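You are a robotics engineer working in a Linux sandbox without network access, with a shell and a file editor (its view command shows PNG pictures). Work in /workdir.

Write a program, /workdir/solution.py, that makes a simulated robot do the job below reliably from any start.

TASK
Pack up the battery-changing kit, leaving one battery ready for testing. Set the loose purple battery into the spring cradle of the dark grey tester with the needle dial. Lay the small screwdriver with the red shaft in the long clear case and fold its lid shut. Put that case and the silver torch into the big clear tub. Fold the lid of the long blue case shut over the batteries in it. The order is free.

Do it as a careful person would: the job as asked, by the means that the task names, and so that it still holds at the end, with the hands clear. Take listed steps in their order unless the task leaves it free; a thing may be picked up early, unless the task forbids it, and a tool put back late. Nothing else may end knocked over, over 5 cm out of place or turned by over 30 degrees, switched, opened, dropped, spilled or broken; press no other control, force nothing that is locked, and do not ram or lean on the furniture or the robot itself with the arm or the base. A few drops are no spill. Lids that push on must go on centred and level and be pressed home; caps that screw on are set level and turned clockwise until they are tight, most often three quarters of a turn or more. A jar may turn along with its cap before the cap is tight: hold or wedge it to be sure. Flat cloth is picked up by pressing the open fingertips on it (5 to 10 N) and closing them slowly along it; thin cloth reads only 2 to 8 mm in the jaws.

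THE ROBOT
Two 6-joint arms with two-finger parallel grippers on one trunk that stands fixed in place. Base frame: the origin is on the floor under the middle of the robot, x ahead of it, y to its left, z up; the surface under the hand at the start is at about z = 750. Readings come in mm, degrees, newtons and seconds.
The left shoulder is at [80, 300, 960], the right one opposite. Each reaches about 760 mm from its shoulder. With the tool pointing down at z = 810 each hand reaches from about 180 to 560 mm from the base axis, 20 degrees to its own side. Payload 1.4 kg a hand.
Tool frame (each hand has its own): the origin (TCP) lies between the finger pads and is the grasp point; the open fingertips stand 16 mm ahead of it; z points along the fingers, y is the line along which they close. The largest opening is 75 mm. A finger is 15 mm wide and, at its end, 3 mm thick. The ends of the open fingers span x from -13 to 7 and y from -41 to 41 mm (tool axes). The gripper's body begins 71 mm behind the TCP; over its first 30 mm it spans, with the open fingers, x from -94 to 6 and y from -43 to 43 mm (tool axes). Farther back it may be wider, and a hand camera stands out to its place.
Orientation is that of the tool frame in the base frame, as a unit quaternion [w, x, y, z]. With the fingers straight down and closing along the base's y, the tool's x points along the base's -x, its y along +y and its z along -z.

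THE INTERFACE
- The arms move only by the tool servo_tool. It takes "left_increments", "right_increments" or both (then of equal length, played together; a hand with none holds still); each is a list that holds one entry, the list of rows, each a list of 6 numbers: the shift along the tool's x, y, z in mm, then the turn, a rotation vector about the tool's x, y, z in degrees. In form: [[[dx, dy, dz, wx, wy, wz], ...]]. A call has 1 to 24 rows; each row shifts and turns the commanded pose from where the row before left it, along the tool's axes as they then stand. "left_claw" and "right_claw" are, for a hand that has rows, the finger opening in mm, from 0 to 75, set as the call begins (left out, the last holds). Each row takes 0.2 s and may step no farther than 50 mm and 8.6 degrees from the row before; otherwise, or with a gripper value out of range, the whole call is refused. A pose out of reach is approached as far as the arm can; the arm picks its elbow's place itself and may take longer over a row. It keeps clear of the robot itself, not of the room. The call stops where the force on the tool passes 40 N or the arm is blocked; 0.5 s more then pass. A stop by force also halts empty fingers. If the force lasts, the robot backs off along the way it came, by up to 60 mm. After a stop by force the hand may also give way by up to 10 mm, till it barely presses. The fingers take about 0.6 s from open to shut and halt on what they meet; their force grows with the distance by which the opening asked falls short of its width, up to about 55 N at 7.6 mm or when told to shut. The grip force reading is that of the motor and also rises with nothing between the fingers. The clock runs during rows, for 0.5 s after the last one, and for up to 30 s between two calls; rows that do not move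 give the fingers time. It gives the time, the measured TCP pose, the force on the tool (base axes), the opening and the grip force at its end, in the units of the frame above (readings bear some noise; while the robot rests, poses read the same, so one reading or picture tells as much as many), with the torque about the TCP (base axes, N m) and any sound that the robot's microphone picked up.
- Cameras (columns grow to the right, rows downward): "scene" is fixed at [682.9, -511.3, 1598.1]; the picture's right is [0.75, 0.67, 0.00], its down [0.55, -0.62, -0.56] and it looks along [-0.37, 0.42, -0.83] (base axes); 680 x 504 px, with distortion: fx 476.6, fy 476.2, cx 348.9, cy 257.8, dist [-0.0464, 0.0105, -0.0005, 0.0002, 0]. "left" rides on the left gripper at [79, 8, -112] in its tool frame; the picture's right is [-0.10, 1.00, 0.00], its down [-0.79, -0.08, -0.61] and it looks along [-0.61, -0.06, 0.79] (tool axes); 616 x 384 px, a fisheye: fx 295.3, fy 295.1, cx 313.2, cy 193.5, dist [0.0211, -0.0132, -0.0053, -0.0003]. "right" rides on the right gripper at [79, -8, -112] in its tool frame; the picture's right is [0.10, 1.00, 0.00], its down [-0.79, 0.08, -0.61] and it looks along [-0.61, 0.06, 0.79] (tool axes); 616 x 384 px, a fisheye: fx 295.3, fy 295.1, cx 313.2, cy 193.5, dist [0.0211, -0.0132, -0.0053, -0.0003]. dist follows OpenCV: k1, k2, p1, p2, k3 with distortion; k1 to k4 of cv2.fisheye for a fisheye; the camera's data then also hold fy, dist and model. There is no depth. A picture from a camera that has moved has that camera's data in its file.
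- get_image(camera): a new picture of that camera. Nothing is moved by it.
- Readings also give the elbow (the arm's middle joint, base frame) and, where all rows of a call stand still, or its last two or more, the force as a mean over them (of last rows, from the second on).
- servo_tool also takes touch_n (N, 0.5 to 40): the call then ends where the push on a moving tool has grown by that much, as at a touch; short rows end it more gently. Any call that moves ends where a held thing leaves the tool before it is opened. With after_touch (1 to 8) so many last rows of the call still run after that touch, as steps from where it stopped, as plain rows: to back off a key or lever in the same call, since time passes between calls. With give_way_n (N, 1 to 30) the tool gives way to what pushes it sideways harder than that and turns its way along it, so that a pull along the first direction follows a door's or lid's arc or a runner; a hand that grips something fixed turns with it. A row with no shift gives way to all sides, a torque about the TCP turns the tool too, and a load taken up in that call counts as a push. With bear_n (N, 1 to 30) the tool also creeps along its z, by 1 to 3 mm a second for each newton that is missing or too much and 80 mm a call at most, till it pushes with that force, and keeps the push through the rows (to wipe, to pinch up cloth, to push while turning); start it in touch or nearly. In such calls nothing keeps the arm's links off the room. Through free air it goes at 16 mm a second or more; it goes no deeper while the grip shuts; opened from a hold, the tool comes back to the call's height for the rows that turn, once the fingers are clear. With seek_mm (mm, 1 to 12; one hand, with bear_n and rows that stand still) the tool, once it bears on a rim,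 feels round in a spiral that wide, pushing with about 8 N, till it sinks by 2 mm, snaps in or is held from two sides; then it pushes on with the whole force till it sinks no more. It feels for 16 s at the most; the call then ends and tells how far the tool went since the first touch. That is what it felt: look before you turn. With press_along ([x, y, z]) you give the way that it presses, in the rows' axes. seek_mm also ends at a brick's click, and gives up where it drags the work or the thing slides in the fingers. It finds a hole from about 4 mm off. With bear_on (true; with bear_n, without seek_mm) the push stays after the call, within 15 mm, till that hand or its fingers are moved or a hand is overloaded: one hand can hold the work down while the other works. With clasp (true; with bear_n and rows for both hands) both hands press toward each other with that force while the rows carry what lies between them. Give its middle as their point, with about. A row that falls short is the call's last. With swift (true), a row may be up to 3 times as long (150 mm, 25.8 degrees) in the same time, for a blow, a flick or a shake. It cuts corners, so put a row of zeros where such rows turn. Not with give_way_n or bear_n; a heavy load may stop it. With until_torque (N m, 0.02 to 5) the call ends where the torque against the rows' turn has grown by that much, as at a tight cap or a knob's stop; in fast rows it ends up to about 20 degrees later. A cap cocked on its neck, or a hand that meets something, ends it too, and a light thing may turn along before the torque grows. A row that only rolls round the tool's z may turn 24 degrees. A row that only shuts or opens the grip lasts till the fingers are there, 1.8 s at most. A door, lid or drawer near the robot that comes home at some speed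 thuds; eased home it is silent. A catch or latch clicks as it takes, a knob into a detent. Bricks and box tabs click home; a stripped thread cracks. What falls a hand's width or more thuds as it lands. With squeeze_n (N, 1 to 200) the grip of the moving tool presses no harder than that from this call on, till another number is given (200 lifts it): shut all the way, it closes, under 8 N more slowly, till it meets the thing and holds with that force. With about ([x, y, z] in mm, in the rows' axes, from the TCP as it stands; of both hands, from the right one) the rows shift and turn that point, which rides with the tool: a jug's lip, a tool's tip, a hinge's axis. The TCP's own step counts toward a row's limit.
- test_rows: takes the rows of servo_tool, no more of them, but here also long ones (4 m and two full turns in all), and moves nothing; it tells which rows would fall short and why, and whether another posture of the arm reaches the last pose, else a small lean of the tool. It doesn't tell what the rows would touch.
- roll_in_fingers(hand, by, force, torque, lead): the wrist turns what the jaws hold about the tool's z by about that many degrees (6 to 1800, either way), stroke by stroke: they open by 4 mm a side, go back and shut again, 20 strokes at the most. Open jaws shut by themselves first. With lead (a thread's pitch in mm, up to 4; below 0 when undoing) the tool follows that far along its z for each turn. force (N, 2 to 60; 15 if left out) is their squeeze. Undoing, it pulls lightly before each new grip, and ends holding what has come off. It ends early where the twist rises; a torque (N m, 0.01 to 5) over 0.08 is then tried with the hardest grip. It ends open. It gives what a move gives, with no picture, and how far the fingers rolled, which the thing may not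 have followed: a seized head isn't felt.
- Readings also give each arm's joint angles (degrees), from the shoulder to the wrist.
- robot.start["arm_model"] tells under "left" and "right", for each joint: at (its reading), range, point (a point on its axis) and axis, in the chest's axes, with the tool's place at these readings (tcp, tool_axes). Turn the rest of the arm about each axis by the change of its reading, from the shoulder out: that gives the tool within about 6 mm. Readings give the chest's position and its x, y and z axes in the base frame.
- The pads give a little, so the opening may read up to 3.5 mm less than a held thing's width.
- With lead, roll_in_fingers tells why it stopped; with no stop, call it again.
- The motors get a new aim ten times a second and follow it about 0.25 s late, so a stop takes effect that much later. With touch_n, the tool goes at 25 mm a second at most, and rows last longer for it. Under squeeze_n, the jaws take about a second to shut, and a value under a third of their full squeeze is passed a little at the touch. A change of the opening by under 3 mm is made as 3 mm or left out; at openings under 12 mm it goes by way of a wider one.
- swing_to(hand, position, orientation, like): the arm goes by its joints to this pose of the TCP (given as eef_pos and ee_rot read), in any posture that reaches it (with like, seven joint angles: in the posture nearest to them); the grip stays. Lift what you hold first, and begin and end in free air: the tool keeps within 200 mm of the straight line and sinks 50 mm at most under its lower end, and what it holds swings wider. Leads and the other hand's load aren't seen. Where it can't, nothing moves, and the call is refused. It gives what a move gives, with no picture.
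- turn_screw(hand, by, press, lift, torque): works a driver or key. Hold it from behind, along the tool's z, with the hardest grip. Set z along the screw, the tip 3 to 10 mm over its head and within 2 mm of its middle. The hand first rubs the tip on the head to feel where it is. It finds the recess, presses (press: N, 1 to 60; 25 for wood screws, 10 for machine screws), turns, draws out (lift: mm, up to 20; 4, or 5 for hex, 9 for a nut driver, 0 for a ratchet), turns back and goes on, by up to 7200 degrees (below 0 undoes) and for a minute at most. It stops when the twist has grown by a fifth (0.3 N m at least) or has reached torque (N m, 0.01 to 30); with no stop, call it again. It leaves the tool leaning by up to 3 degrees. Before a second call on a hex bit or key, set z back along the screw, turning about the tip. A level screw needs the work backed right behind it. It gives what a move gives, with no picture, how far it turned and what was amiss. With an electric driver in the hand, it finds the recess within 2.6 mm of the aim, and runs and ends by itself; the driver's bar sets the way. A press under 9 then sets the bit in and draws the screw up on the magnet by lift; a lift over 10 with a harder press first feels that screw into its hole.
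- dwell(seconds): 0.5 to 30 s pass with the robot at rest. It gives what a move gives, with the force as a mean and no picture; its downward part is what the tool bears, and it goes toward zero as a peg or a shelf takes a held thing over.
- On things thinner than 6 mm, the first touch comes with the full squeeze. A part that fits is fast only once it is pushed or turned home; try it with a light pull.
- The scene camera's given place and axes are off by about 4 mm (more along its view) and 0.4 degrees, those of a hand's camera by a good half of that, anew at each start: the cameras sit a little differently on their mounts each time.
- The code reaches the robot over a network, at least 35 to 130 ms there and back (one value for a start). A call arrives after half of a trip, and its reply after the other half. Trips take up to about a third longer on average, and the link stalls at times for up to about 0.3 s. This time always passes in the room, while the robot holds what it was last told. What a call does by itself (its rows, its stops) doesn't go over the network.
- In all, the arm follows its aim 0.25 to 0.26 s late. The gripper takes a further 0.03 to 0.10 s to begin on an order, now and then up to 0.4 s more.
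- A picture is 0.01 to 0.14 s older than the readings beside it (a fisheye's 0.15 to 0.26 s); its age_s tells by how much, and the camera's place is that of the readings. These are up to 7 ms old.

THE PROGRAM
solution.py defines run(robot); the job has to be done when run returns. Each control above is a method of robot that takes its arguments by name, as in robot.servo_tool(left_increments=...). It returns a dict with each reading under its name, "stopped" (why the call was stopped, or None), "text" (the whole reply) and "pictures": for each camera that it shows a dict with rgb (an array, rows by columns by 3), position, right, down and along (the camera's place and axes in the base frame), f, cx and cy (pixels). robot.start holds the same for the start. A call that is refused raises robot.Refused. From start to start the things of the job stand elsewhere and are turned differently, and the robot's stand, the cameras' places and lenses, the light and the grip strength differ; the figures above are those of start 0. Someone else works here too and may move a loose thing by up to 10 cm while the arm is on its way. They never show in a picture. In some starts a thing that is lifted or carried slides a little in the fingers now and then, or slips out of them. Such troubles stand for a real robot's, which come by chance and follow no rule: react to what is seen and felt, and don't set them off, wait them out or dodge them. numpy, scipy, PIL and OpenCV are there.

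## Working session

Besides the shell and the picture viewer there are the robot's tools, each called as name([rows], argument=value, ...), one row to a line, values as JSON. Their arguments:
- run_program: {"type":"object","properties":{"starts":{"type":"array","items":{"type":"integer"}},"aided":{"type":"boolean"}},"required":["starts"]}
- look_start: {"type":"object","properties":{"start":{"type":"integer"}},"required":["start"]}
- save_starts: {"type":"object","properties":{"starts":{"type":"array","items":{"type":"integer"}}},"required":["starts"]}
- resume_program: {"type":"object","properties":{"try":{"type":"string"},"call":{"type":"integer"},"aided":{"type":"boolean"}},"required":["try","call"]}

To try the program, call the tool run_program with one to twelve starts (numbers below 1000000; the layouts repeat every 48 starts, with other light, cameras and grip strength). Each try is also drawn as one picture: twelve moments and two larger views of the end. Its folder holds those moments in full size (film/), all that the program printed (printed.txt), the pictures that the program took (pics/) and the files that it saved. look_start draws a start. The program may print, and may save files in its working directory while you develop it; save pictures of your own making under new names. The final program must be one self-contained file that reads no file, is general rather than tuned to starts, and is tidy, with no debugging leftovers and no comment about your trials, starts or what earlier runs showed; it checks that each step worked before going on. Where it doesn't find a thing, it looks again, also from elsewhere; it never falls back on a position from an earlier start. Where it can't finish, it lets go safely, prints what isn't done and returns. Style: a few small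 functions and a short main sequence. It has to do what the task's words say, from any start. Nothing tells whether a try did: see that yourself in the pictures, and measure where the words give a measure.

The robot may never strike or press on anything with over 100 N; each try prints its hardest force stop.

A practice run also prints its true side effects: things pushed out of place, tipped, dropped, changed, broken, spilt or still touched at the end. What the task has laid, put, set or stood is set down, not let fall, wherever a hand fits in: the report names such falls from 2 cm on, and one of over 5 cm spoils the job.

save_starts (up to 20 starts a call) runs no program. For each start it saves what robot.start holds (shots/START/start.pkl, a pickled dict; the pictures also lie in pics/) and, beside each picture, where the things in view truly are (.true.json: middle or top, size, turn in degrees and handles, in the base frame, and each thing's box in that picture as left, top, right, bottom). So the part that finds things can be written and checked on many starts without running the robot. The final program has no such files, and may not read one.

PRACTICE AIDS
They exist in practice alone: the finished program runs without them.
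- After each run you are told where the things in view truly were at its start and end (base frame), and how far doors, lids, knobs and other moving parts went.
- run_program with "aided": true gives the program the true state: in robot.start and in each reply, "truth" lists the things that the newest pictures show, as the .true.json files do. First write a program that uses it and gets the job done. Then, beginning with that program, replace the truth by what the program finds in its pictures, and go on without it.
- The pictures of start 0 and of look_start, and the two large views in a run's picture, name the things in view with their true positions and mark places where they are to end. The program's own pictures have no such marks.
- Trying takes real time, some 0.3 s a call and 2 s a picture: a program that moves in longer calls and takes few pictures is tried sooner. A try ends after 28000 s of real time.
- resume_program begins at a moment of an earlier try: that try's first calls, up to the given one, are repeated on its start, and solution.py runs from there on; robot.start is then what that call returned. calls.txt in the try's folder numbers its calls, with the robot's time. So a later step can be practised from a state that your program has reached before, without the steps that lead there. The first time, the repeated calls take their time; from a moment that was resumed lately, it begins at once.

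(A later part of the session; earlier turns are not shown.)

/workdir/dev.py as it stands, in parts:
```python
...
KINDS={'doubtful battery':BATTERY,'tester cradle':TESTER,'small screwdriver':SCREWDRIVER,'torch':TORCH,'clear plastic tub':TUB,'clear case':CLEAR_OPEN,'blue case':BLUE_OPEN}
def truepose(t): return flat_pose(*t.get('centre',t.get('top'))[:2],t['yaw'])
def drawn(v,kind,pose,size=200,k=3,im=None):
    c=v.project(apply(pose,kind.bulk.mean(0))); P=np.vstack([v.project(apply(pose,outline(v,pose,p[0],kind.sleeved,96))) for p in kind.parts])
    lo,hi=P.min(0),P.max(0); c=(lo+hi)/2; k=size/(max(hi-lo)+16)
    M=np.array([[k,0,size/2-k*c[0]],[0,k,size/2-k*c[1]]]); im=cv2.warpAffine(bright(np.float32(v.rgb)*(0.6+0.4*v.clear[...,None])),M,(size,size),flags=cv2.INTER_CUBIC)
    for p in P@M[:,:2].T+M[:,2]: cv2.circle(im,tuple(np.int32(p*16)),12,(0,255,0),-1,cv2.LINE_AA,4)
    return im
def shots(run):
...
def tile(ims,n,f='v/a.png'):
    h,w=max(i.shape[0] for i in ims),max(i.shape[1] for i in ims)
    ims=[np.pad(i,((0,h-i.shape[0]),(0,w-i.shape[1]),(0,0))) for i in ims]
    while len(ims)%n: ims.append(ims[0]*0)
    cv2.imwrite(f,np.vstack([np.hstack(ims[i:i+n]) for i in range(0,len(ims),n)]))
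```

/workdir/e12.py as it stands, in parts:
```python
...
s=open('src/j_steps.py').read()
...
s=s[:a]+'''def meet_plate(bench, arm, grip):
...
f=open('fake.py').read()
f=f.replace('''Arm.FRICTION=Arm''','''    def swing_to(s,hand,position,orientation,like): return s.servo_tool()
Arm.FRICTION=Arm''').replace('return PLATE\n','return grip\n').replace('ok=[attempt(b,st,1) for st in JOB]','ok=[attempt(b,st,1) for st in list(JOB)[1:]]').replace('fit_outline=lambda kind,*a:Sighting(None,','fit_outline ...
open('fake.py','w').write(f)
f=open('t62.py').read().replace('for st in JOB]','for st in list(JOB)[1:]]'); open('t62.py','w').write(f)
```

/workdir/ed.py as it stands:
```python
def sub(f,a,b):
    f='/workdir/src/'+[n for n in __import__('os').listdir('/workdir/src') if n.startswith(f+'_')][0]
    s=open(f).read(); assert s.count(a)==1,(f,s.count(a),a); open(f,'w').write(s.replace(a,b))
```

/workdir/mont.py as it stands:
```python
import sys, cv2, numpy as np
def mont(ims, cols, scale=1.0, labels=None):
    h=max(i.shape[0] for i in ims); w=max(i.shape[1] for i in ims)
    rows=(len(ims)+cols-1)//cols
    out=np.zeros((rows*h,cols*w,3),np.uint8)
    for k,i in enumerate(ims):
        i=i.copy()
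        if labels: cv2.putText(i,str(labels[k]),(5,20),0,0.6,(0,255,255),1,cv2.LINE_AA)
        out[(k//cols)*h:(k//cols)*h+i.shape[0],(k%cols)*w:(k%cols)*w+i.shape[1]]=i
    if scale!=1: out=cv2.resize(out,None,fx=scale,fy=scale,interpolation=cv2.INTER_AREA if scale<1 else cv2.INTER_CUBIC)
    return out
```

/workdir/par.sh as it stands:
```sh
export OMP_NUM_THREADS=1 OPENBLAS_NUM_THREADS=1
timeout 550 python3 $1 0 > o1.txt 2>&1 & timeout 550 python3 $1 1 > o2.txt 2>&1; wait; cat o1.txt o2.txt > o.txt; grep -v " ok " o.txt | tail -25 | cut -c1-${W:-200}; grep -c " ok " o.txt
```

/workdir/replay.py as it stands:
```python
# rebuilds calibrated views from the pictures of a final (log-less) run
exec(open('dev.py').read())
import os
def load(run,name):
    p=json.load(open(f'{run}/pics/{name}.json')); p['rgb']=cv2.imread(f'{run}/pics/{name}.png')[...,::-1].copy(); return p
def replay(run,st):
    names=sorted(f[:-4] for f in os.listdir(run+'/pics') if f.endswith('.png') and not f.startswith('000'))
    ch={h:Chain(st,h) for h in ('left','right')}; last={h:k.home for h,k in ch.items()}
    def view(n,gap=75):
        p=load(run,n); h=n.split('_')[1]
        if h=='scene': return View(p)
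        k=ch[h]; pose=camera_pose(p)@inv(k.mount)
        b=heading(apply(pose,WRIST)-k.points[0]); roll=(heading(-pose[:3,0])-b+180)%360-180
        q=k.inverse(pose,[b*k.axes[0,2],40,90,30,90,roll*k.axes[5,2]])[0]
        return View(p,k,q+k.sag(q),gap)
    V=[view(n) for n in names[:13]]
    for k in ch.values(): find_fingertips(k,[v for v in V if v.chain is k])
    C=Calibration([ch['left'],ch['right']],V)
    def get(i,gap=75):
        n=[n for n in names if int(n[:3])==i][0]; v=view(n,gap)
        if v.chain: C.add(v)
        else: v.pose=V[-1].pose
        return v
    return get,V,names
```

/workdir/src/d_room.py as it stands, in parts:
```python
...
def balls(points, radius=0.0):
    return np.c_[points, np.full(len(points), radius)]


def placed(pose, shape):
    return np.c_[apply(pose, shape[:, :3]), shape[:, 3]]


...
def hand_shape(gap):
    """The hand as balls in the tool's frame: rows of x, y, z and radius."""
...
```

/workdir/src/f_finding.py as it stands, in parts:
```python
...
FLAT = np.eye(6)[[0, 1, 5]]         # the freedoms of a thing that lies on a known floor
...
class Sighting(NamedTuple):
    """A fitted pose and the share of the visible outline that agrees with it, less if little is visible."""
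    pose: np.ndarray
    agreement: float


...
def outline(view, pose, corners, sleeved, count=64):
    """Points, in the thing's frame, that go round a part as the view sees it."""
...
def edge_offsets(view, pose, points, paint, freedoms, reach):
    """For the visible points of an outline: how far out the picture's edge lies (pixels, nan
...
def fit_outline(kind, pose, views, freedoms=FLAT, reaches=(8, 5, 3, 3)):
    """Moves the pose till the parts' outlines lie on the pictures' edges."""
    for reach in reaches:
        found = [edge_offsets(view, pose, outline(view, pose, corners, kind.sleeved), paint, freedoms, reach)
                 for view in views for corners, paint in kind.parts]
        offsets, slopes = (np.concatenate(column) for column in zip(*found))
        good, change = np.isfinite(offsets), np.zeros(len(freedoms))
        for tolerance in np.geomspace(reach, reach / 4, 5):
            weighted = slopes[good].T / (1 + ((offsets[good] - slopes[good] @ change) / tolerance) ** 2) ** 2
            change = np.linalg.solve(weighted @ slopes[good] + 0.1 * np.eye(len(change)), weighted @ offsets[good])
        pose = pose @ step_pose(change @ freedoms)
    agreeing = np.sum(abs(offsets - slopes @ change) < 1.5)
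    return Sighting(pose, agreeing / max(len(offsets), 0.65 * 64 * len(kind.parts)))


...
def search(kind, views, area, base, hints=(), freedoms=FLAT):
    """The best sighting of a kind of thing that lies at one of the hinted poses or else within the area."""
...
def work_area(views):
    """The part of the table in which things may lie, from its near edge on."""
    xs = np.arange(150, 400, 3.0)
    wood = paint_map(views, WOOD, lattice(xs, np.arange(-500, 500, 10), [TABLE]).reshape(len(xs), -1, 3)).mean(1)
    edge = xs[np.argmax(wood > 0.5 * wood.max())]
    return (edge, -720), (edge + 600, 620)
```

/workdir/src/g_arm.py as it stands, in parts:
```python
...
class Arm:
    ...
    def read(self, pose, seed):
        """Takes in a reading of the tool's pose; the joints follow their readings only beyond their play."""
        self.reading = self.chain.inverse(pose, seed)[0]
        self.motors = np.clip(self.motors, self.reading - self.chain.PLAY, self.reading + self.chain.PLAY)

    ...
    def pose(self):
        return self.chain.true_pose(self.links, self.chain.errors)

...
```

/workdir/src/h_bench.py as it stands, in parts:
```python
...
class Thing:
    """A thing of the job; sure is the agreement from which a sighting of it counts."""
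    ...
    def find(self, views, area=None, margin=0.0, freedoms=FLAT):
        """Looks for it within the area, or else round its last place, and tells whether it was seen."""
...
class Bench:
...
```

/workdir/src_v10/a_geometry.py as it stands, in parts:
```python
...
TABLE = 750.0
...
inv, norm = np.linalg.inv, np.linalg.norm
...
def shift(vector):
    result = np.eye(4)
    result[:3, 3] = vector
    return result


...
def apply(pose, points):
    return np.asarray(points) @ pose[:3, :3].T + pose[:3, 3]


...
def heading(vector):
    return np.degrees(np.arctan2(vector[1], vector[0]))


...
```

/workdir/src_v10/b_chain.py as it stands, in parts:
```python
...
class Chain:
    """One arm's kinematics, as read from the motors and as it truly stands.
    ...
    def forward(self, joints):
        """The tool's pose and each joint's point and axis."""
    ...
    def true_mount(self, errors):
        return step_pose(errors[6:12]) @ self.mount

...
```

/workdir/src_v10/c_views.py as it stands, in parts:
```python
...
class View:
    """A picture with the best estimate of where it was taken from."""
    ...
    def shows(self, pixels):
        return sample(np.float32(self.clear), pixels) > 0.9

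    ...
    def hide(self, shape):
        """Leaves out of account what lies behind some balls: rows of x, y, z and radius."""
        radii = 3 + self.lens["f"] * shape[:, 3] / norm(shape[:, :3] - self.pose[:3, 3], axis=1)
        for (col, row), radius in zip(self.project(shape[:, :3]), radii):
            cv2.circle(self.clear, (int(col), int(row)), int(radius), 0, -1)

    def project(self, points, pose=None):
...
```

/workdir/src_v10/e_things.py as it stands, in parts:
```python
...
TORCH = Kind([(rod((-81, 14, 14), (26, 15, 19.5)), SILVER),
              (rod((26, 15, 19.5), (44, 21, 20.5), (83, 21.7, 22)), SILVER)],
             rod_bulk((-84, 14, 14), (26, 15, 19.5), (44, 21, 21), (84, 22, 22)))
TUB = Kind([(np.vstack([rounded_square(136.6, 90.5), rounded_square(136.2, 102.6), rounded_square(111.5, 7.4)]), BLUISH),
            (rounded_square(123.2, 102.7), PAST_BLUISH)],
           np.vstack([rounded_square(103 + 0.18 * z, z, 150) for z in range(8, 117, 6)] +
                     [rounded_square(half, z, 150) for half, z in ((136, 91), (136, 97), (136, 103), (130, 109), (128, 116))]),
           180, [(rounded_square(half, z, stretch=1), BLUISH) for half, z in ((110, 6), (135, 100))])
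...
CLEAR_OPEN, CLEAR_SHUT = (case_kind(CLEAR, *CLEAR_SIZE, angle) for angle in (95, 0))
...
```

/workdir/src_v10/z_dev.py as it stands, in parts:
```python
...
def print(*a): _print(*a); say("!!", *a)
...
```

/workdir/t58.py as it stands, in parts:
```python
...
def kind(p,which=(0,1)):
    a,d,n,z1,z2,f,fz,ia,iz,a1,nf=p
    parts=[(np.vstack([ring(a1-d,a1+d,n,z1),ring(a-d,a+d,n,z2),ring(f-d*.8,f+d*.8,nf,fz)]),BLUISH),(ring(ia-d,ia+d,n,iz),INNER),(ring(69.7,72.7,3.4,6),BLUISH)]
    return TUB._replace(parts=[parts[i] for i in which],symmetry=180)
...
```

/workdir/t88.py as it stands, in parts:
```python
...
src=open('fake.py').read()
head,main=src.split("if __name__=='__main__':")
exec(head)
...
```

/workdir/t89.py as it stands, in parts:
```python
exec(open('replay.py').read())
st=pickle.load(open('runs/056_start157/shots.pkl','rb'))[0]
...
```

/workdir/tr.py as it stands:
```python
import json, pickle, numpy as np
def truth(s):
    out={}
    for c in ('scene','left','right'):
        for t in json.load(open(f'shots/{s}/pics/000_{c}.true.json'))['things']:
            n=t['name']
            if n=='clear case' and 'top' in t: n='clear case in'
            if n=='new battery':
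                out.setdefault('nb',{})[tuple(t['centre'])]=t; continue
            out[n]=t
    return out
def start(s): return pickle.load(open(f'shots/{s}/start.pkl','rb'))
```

```bash
cd /workdir && cat > t90.py <<'EOF'
exec(open('replay.py').read())
st=start(190%48)
s0=json.load(open('runs/058_start190/pics/000_left.json'))
get,V,names=replay('runs/058_start190',st)
tub=Thing('tub',TUB,0.55); print(tub.find(V,work_area(V)),tub.pose[:2,3],heading(tub.pose[:3,0]))
def show(tag,vs,hint):
    r=120+140; s=search(TUB,vs,(hint[:2,3]-r,hint[:2,3]+r),TABLE,[hint])
    print(tag,'%.2f'%s.agreement,s.pose[:2,3],heading(s.pose[:3,0]).round(1),'each',['%.2f %s %.0f'%(f.agreement,f.pose[:2,3].round(),heading(f.pose[:3,0])) for f in (fit_outline(TUB,hint,[v]) for v in vs)]); return s.pose
ims=[]
for idx in ((232,233),(245,246),(254,255),(266,),(268,270,271),(274,275),(298,),(300,302,303),(306,307),(345,346)):
    vs=[get(i,68 if i in (245,266,274,298,306) else 75) for i in idx]; p=show(idx,vs,tub.pose)
    if idx[0] in (245,268,274): ims+=[drawn(v,TUB,p,300) for v in vs]
tile(ims,4)
EOF
python3 t90.py
```

```text
True [512.61 -54.75] 81.01173898646793
(232, 233) 0.47 [512.09 -54.63] 80.5 each ['0.05 [512. -54.] 82', '0.44 [513. -55.] 80']
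(245, 246) 0.62 [512.67 -55.16] 80.9 each ['0.53 [512. -55.] 81', '0.56 [514. -55.] 80']
(254, 255) 0.59 [512.93 -54.46] 80.9 each ['0.54 [513. -54.] 81', '0.44 [514. -55.] 80']
(266,) 0.31 [512.17 -54.53] 80.6 each ['0.31 [512. -55.] 81']
(268, 270, 271) 0.71 [512.28 -55.  ] 80.9 each ['0.93 [512. -55.] 81', '0.48 [512. -55.] 82', '0.51 [513. -55.] 80']
(274, 275) 0.55 [511.9 -54.5] 80.5 each ['0.30 [510. -56.] 78', '0.47 [512. -54.] 81']
(298,) 0.10 [512.84 -54.5 ] 80.2 each ['0.10 [513. -54.] 80']
(300, 302, 303) 0.72 [512.08 -54.62] 80.9 each ['0.88 [512. -55.] 81', '0.49 [512. -54.] 81', '0.48 [514. -55.] 80']
(306, 307) 0.49 [512.24 -54.01] 80.8 each ['0.20 [512. -55.] 80', '0.41 [512. -54.] 81']
(345, 346) 0.54 [513.8  -54.82] 81.0 each ['0.42 [513. -54.] 82', '0.45 [513. -54.] 80']
```

View /workdir/v/a.png

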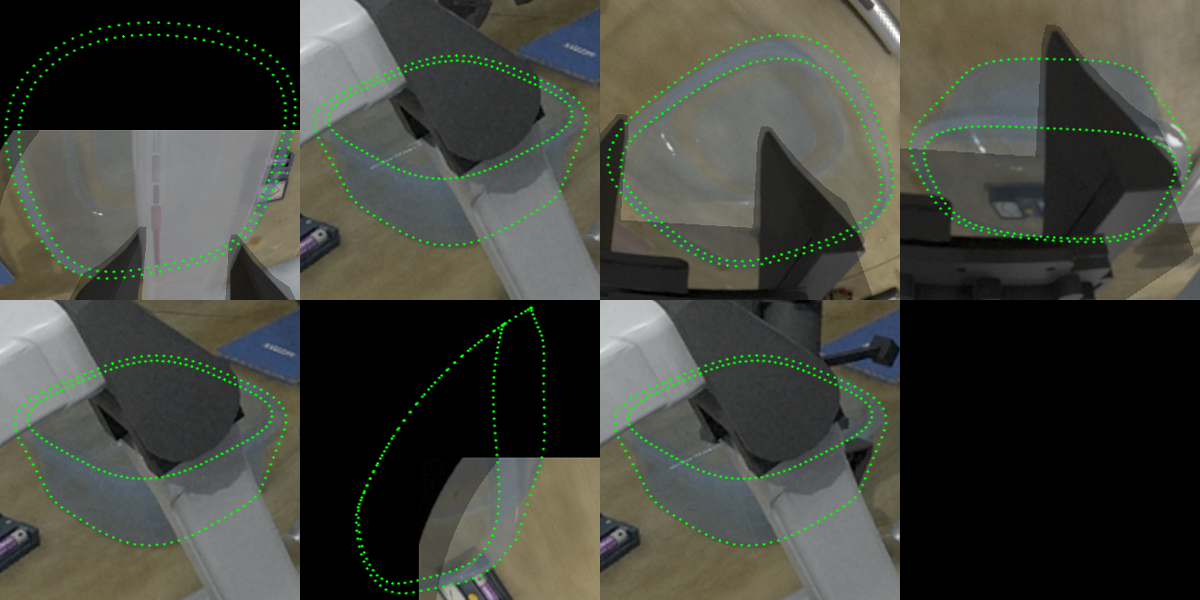

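```bash
cd /workdir && cat > t91.py <<'EOF'
exec(open('replay.py').read())
def body(k,q,gap=75):
    j=k.forward(q)[1]; return np.vstack([balls(np.linspace(j[:-1],j[1:],10).reshape(-1,3),55),placed(k.forward(q)[0],hand_shape(gap))])
def counts(kind,pose,views):
    found=[edge_offsets(v,pose,outline(v,pose,c,kind.sleeved),p,FLAT,3)[0] for v in views for c,p in kind.parts]
    o=np.concatenate(found); return int(np.sum(abs(o)<1.5)),len(o)
if __name__=='__main__':
    st=start(190%48)
    get,V,names=replay('runs/058_start190',st)
    tub=Thing('tub',TUB,0.55); tub.find(V,work_area(V)); L=[v.chain for v in V if v.chain][-1]
    for i,j in ((245,246),(254,255),(274,275),(287,288),(306,307),(356,357),(366,367),(408,409)):
        h,s=get(i,68),get(j); s.hide(body(L,Bench.PARKED)); s.hide(body(h.chain,h.links))
        print(i,'scene',counts(TUB,tub.pose,[s]),'hand (load not masked)',counts(TUB,tub.pose,[h]),'%.2f'%fit_outline(TUB,tub.pose,[s]).agreement)
    # how much of each thing do the parked arms hide, over all starts run so far
    ch=[Chain(st,h) for h in ('left','right')]; out=[]
    for f in sorted(glob.glob('runs/*/pics/000_scene.json')):
        n=int(f.split('start')[1].split('/')[0])
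        if any(o[0]==n for o in out): continue
        v=View(load(f.split('/pics')[0],'000_scene')); T=truth(n%48)
        for k in ch: v.hide(body(k,Bench.PARKED))
        out.append((n,v.pose[:3,3].round(),{nm[:9]:v.shows(v.project(apply(truepose(T[nm]),kind.bulk))).mean().round(2) for nm,kind in KINDS.items()}))
    print(len(out))
    for o in out:
        if min(o[2].values())<0.7: print(o[0],o[1],{k:float(x) for k,x in o[2].items() if x<0.9})
EOF
python3 t91.py
```

```text
245 scene (7, 7) hand (load not masked) (45, 51) 0.08
254 scene (7, 7) hand (load not masked) (45, 50) 0.08
274 scene (6, 6) hand (load not masked) (23, 27) 0.07
287 scene (7, 7) hand (load not masked) (41, 53) 0.08
306 scene (3, 3) hand (load not masked) (16, 18) 0.04
356 scene (7, 7) hand (load not masked) (14, 15) 0.08
366 scene (7, 7) hand (load not masked) (28, 43) 0.08
408 scene (7, 7) hand (load not masked) (9, 11) 0.08
146
24 [-297. -531. 1346.] {'tester cr': 0.8, 'torch': 0.38, 'clear pla': 0.16, 'blue case': 0.88}
102 [ 200. -806. 1353.] {'small scr': 0.08, 'torch': 0.0, 'blue case': 0.83}
115 [-302.  811. 1678.] {'doubtful ': 0.07, 'tester cr': 0.0, 'small scr': 0.27, 'torch': 0.53, 'clear pla': 0.05, 'clear cas': 0.43}
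117 [ -73. -503. 1594.] {'torch': 0.63, 'clear pla': 0.81, 'blue case': 0.13}
118 [-276. -496. 1343.] {'torch': 0.0, 'clear pla': 0.09, 'blue case': 0.86}
123 [ 172. -784. 1418.] {'small scr': 0.0, 'torch': 0.0, 'blue case': 0.69}
129 [-304. -666. 2228.] {'torch': 0.16}
133 [-320.  769. 1545.] {'doubtful ': 0.0, 'tester cr': 0.0, 'small scr': 0.2, 'clear pla': 0.54, 'clear cas': 0.54}
142 [-720.  911. 1755.] {'tester cr': 0.34, 'clear pla': 0.64, 'clear cas': 0.36}
144 [-263. -523. 1400.] {'torch': 0.26, 'clear pla': 0.15, 'blue case': 0.82}
159 [  42. -797. 1410.] {'tester cr': 0.42, 'small scr': 0.0, 'torch': 0.18, 'clear pla': 0.24, 'clear cas': 0.0, 'blue case': 0.0}
163 [ 146.  795. 1371.] {'doubtful ': 0.0, 'small scr': 0.0, 'torch': 0.0, 'clear pla': 0.49, 'clear cas': 0.12, 'blue case': 0.77}
169 [  55. -822. 1384.] {'doubtful ': 0.25, 'tester cr': 0.24, 'small scr': 0.0, 'torch': 0.04, 'clear pla': 0.07, 'clear cas': 0.0, 'blue case': 0.01}
181 [-281. 1113. 1881.] {'small scr': 0.69, 'torch': 0.51, 'clear cas': 0.02}
185 [-491. -838. 1538.] {'tester cr': 0.0, 'torch': 0.16, 'clear pla': 0.43, 'blue case': 0.54}
190 [-298.  865. 1516.] {'doubtful ': 0.0, 'tester cr': 0.05, 'torch': 0.59, 'clear pla': 0.03}
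```

```bash
cd /workdir && cp -r src src_v11 && python3 - <<'EOF'
exec(open('ed.py').read())
sub('f', '''    """A fitted pose and the share of the visible outline that agrees with it, less if little is visible."""
    pose: np.ndarray
    agreement: float
''', '''    """A fitted pose and the share of the visible outline that agrees with it; agreement counts less if little is visible."""
    pose: np.ndarray
    agreement: float
    share: float = 0
''')
sub('f', "return Sighting(pose, agreeing / max(len(offsets), 0.65 * 64 * len(kind.parts)))",
 "return Sighting(pose, agreeing / max(len(offsets), 0.65 * 64 * len(kind.parts)), agreeing / max(len(offsets), 16))")
EOF
cat > t92.py <<'EOF'
exec(open('dev.py').read())
rng=np.random.default_rng(0); R=[]
for run in sorted(glob.glob('runs/05[34]_*'))[int(sys.argv[1])::2]:
    get,S=shots(run)
    for i,s in enumerate(S):
        if s['held'] in ('clear case','torch') and s['side'] and S[i+1]['side'] is None:
            v=get(i); tub=s['things']['tub']; k=v.chain; tool=v.pose@inv(k.true_mount(k.errors))
            if norm(tool[:2,3]-tub[:2,3])>110: continue
            kind,h=(CLEAR_SHUT,14) if s['held']=='clear case' else (TORCH,17)
            v.hide(placed(tool@s['hold']@shift(-h*Z),balls(kind.bulk,4)))
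            t=[t for t in s['truth'] if t['name']=='clear plastic tub']
            if not t or norm(np.array(t[0]['centre'][:2])-tub[:2,3])>14: continue
            f=fit_outline(TUB,tub,[v]); bad=[]
            for _ in range(25):
                a=rng.uniform(0,6.3); p=shift(rng.uniform(40,100)*np.array([np.cos(a),np.sin(a),0]))@tub; g=fit_outline(TUB,p,[v]); bad.append((g.agreement,g.share))
            R.append((f.agreement,f.share,bad))
pickle.dump(R,open('r92_%s.pkl'%sys.argv[1],'wb'))
EOF
bash par.sh t92.py; python3 - <<'EOF'
import pickle,numpy as np
R=sum((pickle.load(open('/workdir/r92_%d.pkl'%i,'rb')) for i in (0,1)),[])
g=np.array([r[:2] for r in R]); b=np.vstack([r[2] for r in R]); print(len(g),len(b))
print('hand view alone: agreement<0.4 in',(g[:,0]<0.4).sum(),'their shares',np.sort(g[g[:,0]<0.4,1]).round(2))
print('moved: agreement>0.4',(b[:,0]>0.4).mean().round(3),[(t,float(((b[:,1]>t)&(b[:,0]<0.4)).mean().round(4))) for t in (0.5,0.6,0.7,0.75,0.8)])
EOF
```

```text
0
88 2200
hand view alone: agreement<0.4 in 45 their shares [0.   0.   0.   0.   0.   0.   0.   0.   0.   0.   0.   0.   0.   0.
 0.06 0.06 0.06 0.06 0.12 0.12 0.19 0.38 0.56 0.58 0.6  0.69 0.73 0.87
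 0.87 0.9  0.9  0.94 0.94 0.94 0.96 0.96 0.97 0.97 0.97 1.   1.   1.
 1.   1.   1.  ]
moved: agreement>0.4 0.006 [(0.5, 0.0209), (0.6, 0.0077), (0.7, 0.0014), (0.75, 0.0005), (0.8, 0.0)]
```

```bash
cd /workdir && cat src/h_bench.py
```

```text
# ---------------------------------------------------------------- the bench: both arms and the things

STRAY = 120     # the farthest that a thing may be found from its place after someone has moved it


class Grasp(NamedTuple):
    """How a thing is taken across its length."""
    stations: tuple     # where along it
    height: float       # of the gripped line above its underside
    depth: float        # how far ahead of the TCP that line lies
    width: float
    opening: float      # of the jaws as they come down round it
    release: float      # of the jaws as they let it go
    rolls: tuple        # how far the hand may lean sideways as it picks
    weight: float = 0   # in newtons
    keep_off: float = 0  # how far the fingers stay from its middle


class Thing:
    """A thing of the job; sure is the agreement from which a sighting of it counts."""

    def __init__(self, name, kind, sure, grasp=None):
        self.name, self.kind, self.sure, self.grasp = name, kind, sure, grasp
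        self.pose, self.known, self.contents, self.vain_searches = None, False, [], 0
        self.drift = np.zeros(3)        # how far the robot's own work has shifted it

    def move_to(self, pose, dragged=False):
        """Notes a new pose; a leap that was not dragged is taken for someone else's doing."""
        for thing in self.contents:
            thing.move_to(pose @ inv(self.pose) @ thing.pose)
        if self.pose is not None and (dragged or norm(pose[:3, 3] - self.pose[:3, 3]) < 30):
            self.drift += pose[:3, 3] - self.pose[:3, 3]
        self.pose = pose

    def lay(self, line, base):
        """Notes that it lies on a floor of the given height, under the line along which it was held."""
        self.move_to(shift([*line[:2, 3], base]) @ turn(heading(line[:3, 0]) * Z))

    def find(self, views, area=None, margin=0.0, freedoms=FLAT):
        """Looks for it within the area, or else round its last place, and tells whether it was seen."""
        base, hints = (TABLE, []) if self.pose is None else (self.pose[2, 3], [self.pose])
        reach = STRAY + np.ptp(self.kind.bulk[:, 0]) / 2
        area = area or (self.pose[:2, 3] - reach, self.pose[:2, 3] + reach)
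        sighting = search(self.kind, views, area, base, hints, freedoms)
        if sighting.agreement < self.sure + margin:
            return False
        self.move_to(sighting.pose)
        self.known = True
        return True

    def find_in_place(self, views):
        """Tells whether it can be made out just where it is expected."""
        sighting = fit_outline(self.kind, self.pose, views)
        if sighting.agreement > self.sure - 0.15:
            self.move_to(sighting.pose)
        return sighting.agreement > self.sure - 0.15

    def points(self):
        return apply(self.pose, self.kind.bulk)

    def as_load(self, hold):
        """Its shape in the frame of the tool that holds it."""
        corners = np.vstack([part[0] for part in self.kind.parts])
        return balls(apply(hold @ shift(-self.grasp.height * Z), np.vstack([corners[::3], self.kind.bulk[::13]])))


class Bench:
    LOOKOUTS = np.array([           # joint angles from which either hand overlooks its half of the table
        (8, 5, 105, 84, 90, 0), (48, 22, 84, 80, 80, 25), (25, 36, 64, 72, 100, -15),
        (3, 24, 86, 52, 90, -65), (-20, 16, 94, 78, 84, 5)])
    PARKED = np.array([-68, 21, 90, 68, 90, 0])

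    def __init__(self, robot):
        self.robot, self.arms = robot, [Arm(robot, side) for side in ("left", "right")]
        self.screwdriver = Thing("screwdriver", SCREWDRIVER, 0.65, Grasp((-15, -40), 6.5, 11, 13, 28, 23, (0, 10, 20)))
        self.torch = Thing("torch", TORCH, 0.45, Grasp((-20, -45, 5), 17, 3, 30, 46, 38, (0, 12, 24), 1.9))
        self.battery = Thing("battery", BATTERY, 0.6, Grasp((-15, -10, 0, 12), 7, 12.5, 14, 25, 19, (0, 10, 20, 30)))
        self.clear_case = Thing("clear case", CLEAR_OPEN, 0.5, Grasp((26, -26, 38, -38), 14, 8, 68, 75, 75, (0, 6, 12), 0.9, 18))
        self.blue_case = Thing("blue case", BLUE_OPEN, 0.5)
        self.tester = Thing("tester", TESTER, 0.55)
        self.tub = Thing("tub", TUB, 0.55)
        self.things = [value for value in vars(self).values() if isinstance(value, Thing)]
        self.calibration = self.area = self.at_work = None

    def survey(self):
        """Shows the table to both hands' cameras, calibrates the arms on these pictures and finds the things."""
        views = []
        for arm in self.arms[::-1]:
            own = [self.picture(arm)]
            for lookout in self.LOOKOUTS:
                arm.swing(lookout)
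                own.append(self.picture(arm))
            arm.swing(self.PARKED)
            find_fingertips(arm.chain, own)
            views += own
        views.append(self.picture())
        self.calibration = Calibration([arm.chain for arm in self.arms], views)
        self.area = work_area(views)
        for thing in self.things:
            thing.find(views, self.area)

    def use(self, arm):
        """Gets the other arm out of the way."""
        if self.at_work not in (arm, None):
            self.at_work.swing(self.PARKED)
        self.at_work = arm

    def stand_clear(self):
        self.use(None)

    def picture(self, arm=None):
        camera = arm.side if arm else "scene"
        picture = self.robot.get_image(camera=camera)["pictures"][camera]
        if not arm:
            return View(picture)
        arm.read(camera_pose(picture) @ inv(arm.chain.mount), arm.motors)
        return View(picture, arm.chain, arm.links, arm.gap)

    def look(self, arm):
        """A view from a hand's camera, which also serves to keep the calibration up to date."""
        view = self.picture(arm)
        self.calibration.add(view)
        if arm.held:
            view.hide(placed(arm.pose @ arm.hold @ shift(-arm.held.grasp.height * Z), balls(arm.held.kind.bulk, 4)))
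        return view

    def overlook(self):
        """A view from the scene camera."""
        view = self.picture()
        view.pose = self.calibration.survey[-1].pose
        for arm in self.arms:
            view.hide(arm.body())
        return view

    def locate(self, *needed):
        """Looks again for all things whose place is not known, since they may be needed or in the way."""
        for thing in self.things:
            if not thing.known and (thing in needed or thing.vain_searches < 2) and not self.seek(thing):
                thing.vain_searches += 1
        for thing in needed:
            if not thing.known:
                raise Trouble(f"the {thing.name} is nowhere to be seen")

    def seek(self, thing):
        """Looks for a thing from more and more places."""
        last_place = np.array([400, 1, TABLE]) if thing.pose is None else thing.pose[:3, 3]
        laden, views = [arm for arm in self.arms if arm.held], []
        for arm in laden or sorted(self.arms, key=lambda arm: norm(arm.chain.points[0] - last_place)):
            self.use(arm)
            for lookout in sorted(self.LOOKOUTS, key=lambda q: norm(arm.chain.forward(q)[0][:3, 3] - last_place)):
                arm.swing(lookout, claw=None if arm.held else 75)
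                views += [self.look(arm)]
                if len(views) > 1 and thing.find(views + [self.overlook()], self.area, margin=0.15):
                    return True
        return thing.find(views + [self.overlook()], self.area)

    def confirm(self, thing, views):
        """Checks that a thing is still about where it was, and gives the small correction of its pose."""
        before, points = thing.pose, thing.points()
        thing.known = thing.find(views, margin=-0.15) and norm(thing.points() - points, axis=1).max() < 15
        if not thing.known:
            raise Trouble(f"the {thing.name} is not where it was")
        return thing.pose @ inv(before)

    def mind_others(self, views, *own):
        """Makes sure that none of the other things on the table has been moved, maybe into the way."""
        for thing in self.things:
            if thing.known and thing not in own and thing.pose[2, 3] < TABLE + 1:
                before, agreement = thing.pose, fit_outline(thing.kind, thing.pose, views).agreement
                if agreement < thing.sure and thing.find(views, margin=max(0.65, agreement + 0.25) - thing.sure):
                    if 15 < norm(difference(thing.pose, before)[:3]) < STRAY:
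                        raise Trouble(f"the {thing.name} has been moved")
                    thing.move_to(before)

    def room(self, *without):
        return Room([thing.points() for thing in self.things if thing.known and thing not in without])
```

```bash
cd /workdir && cat src/f_finding.py && cat ed.py
```

```text
# ---------------------------------------------------------------- finding things

FLAT = np.eye(6)[[0, 1, 5]]         # the freedoms of a thing that lies on a known floor
LOOSE = np.eye(6)[[0, 1, 2, 4, 5]]  # those of one that may lie at any height and tilt


class Sighting(NamedTuple):
    """A fitted pose and the share of the visible outline that agrees with it; agreement counts less if little is visible."""
    pose: np.ndarray
    agreement: float
    share: float = 0


def sleeve_rim(eye, corners):
    """Points that go round the side which a round band along x turns to the eye."""
    middle, (length, _, width) = corners.mean(0), np.ptp(corners, axis=0)
    toward = (eye - middle)[1:]
    around = np.radians(heading(toward)) + np.arccos(min(width / 2 / norm(toward), 0.9)) * np.linspace(-1, 1, 13)
    arc = middle + width / 2 * np.c_[0 * around, np.cos(around), np.sin(around)]
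    return np.vstack([arc + length / 2 * X, arc[::-1] - length / 2 * X])


def outline(view, pose, corners, sleeved, count=64):
    """Points, in the thing's frame, that go round a part as the view sees it."""
    eye = apply(inv(pose), view.pose[:3, 3])
    corners = sleeve_rim(eye, corners) if sleeved else corners
    rays = corners - eye
    along = unit(rays.mean(0))
    flat = 1000 * rays @ np.linalg.svd(along[None])[2][1:].T / (rays @ along)[:, None]
    order = np.arange(len(flat)) if sleeved else cv2.convexHull(np.float32(flat), returnPoints=False).ravel()
    order = np.append(order, order[0])
    length = np.r_[0, np.cumsum(norm(np.diff(flat[order], axis=0), axis=1))]
    stations = np.linspace(0, length[-1], count, endpoint=False)
    return np.transpose([np.interp(stations, length, column) for column in corners[order].T])


def edge_offsets(view, pose, points, paint, freedoms, reach):
    """For the visible points of an outline: how far out the picture's edge lies (pixels, nan
    where there is none), and how the point moves outward with each freedom of the pose."""
    pixels, *moved = view.project(np.array([apply(pose @ step_pose(step), points) for step in [np.zeros(6), *freedoms]]))
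    normals = (np.roll(pixels, 1, 0) - np.roll(pixels, -1, 0))[:, ::-1] * [1, -1]
    normals *= np.sign(np.sum(normals * (pixels - pixels.mean(0)))) / (norm(normals, axis=1, keepdims=True) + 1e-9)
    steps = np.arange(-reach - 1.5, reach + 1.6, 0.5)
    lines = pixels[:, None] + steps[:, None] * normals[:, None]
    beside = normals[:, None, ::-1] * [1, -1]
    values = view.channels(np.array([lines - beside, lines, lines + beside])).mean(0) @ paint.contrast
    falls = sum(values[:, i:i - 6] - values[:, 6 - i:len(steps) - i] for i in (0, 1, 2)) / 2.5
    clear = view.shows(lines)
    falls *= clear[:, :-6] & clear[:, 6:]
    best = 1 + np.argmax((np.minimum(falls, 0.3 + falls / 4) * (1 - (steps[3:-3] / reach) ** 2 / 2))[:, 1:-1], 1)
    before, peak, after = (falls[np.arange(len(best)), best + i] for i in (-1, 0, 1))
    offsets = np.where(peak > 0.12, steps[best + 3] + np.clip(peak_offset(before, peak, after), -1, 1) / 2, np.nan)
    seen = clear[:, abs(steps) < 2.6].all(1)
    return offsets[seen], np.sum((np.array(moved) - pixels) * normals, 2).T[seen]


def fit_outline(kind, pose, views, freedoms=FLAT, reaches=(8, 5, 3, 3)):
    """Moves the pose till the parts' outlines lie on the pictures' edges."""
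    for reach in reaches:
        found = [edge_offsets(view, pose, outline(view, pose, corners, kind.sleeved), paint, freedoms, reach)
                 for view in views for corners, paint in kind.parts]
        offsets, slopes = (np.concatenate(column) for column in zip(*found))
        good, change = np.isfinite(offsets), np.zeros(len(freedoms))
        for tolerance in np.geomspace(reach, reach / 4, 5):
            weighted = slopes[good].T / (1 + ((offsets[good] - slopes[good] @ change) / tolerance) ** 2) ** 2
            change = np.linalg.solve(weighted @ slopes[good] + 0.1 * np.eye(len(change)), weighted @ offsets[good])
        pose = pose @ step_pose(change @ freedoms)
    agreeing = np.sum(abs(offsets - slopes @ change) < 1.5)
    return Sighting(pose, agreeing / max(len(offsets), 0.65 * 64 * len(kind.parts)), agreeing / max(len(offsets), 16))


def paint_map(views, paint, cells):
    """For each point, the share of the views in which it shows the paint."""
    hits, looks = 0, 0.3
    for view in views:
        painted = cv2.inRange(view.tints, paint.low, paint.high) / np.float32(255)
        both = sample(np.dstack([painted * view.clear, view.clear]), view.project(cells))
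        hits, looks = hits + both[..., 0], looks + both[..., 1]
    return hits / looks


def stencil(corners, yaw, cell):
    """A filter that answers to the border of a part's footprint with nothing of its paint round it."""
    gap = 1 + int(np.ptp(corners[:, 2]) / 6 / cell)
    half = int(norm(corners[:, :2], axis=1).max() / cell) + 2 * gap + 4
    footprint = apply(turn(yaw * Z), corners)[:, 1::-1] / cell + half
    inside = cv2.fillConvexPoly(np.zeros((2 * half + 1,) * 2, np.float32),
                                cv2.convexHull(np.int32(footprint * 16)), 1, shift=4)
    ring = cv2.dilate(inside, np.ones((4 * gap + 5,) * 2)) - cv2.dilate(inside, np.ones((2 * gap + 1,) * 2))
    border = inside - cv2.erode(inside, np.ones((2 * gap + 7,) * 2))
    return border / border.sum() - ring / ring.sum()


def likely_poses(kind, views, area, base, count=6, cell=3.0):
    """The poses at which the parts' paints stand out best."""
    xs, ys = (np.arange(low, high, cell) for low, high in zip(*area))
    yaws = np.arange(0, kind.symmetry, 6)
    scores = np.zeros((len(yaws), len(xs), len(ys)), np.float32)
    for corners, paint in kind.marks or kind.parts:
        shown = paint_map(views, paint, lattice(xs, ys, [base + corners[:, 2].mean()]).reshape(len(xs), -1, 3))
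        scores += [cv2.filter2D(shown, -1, stencil(corners, yaw, cell), borderType=cv2.BORDER_REPLICATE) for yaw in yaws]
    span = int(np.ptp(kind.bulk[:, 1]) / 4 / cell) + 2
    for _ in range(count):
        k, i, j = np.unravel_index(scores.argmax(), scores.shape)
        if scores[k, i, j] > 0.15 * len(kind.parts):
            yield shift([xs[i], ys[j], base]) @ turn(yaws[k] * Z)
        scores[np.arange(k - 4, k + 5) % len(yaws), max(i - span, 0):i + span + 1, max(j - span, 0):j + span + 1] = 0


def search(kind, views, area, base, hints=(), freedoms=FLAT):
    """The best sighting of a kind of thing that lies at one of the hinted poses or else within the area."""
    def fit(pose):
        place = pose[:3, 3]
        nearest = sorted(views, key=lambda view: (not view.shows(view.project(place)), norm(view.pose[:3, 3] - place)))
        return fit_outline(kind, pose, nearest[:4], freedoms)

    best = Sighting(np.eye(4), 0)
    for sighting in map(fit, itertools.chain(hints, likely_poses(kind, views, area, base))):
        if sighting.agreement > best.agreement + (0.1 if hints and best.agreement else 0):
            best = sighting
        if hints and best.agreement > 0.88:
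            break
    for sighting in map(fit, [best.pose @ shift(x * X) for x in (-12, 12, -24, 24)]):   # long sides fit where the ends do not
        if sighting.agreement > max(best.agreement + 0.05, 0.6):
            best = sighting
    if hints:
        turns = round(heading((inv(best.pose) @ hints[0])[:3, 0]) / kind.symmetry)
        best = best._replace(pose=best.pose @ turn(turns * kind.symmetry * Z))
    return best


def gleams(view, pose):
    """Whether the gleam along the torch's barrel shows, which it does even where its outline is lost against the tub."""
    strips = lattice(np.arange(-70, 80, 4), [-3, 0, 3, -19, 19], [30]).reshape(-1, 5, 3) - np.outer([0, 0, 0, 15, 15], Z)
    for y in range(-16, 17, 2):
        pixels = view.project(apply(pose, strips + y * Y))
        shine = (view.channels(pixels) @ [0, 0, 0, 2, 0, 1])[view.shows(pixels).all(1)]
        if len(shine) > 12 and np.median(shine[:, :3].mean(1) - shine[:, 3:].max(1)) > 0.2:
            return True
    return False


def came_along(points, before, after):
    """Whether what shows at the points has moved with the camera from one view to the next, rather than stayed."""
    carried, stayed = before.project(points), after.project(points)
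    seen = before.shows(carried) & after.shows(carried) & after.shows(stayed)
    misfits = [abs(before.channels(carried) - after.channels(pixels))[seen].sum() for pixels in (carried, stayed)]
    return misfits[0] < misfits[1]


def work_area(views):
    """The part of the table in which things may lie, from its near edge on."""
    xs = np.arange(150, 400, 3.0)
    wood = paint_map(views, WOOD, lattice(xs, np.arange(-500, 500, 10), [TABLE]).reshape(len(xs), -1, 3)).mean(1)
    edge = xs[np.argmax(wood > 0.5 * wood.max())]
    return (edge, -720), (edge + 600, 620)
def sub(f,a,b):
    f='/workdir/src/'+[n for n in __import__('os').listdir('/workdir/src') if n.startswith(f+'_')][0]
    s=open(f).read(); assert s.count(a)==1,(f,s.count(a),a); open(f,'w').write(s.replace(a,b))
```

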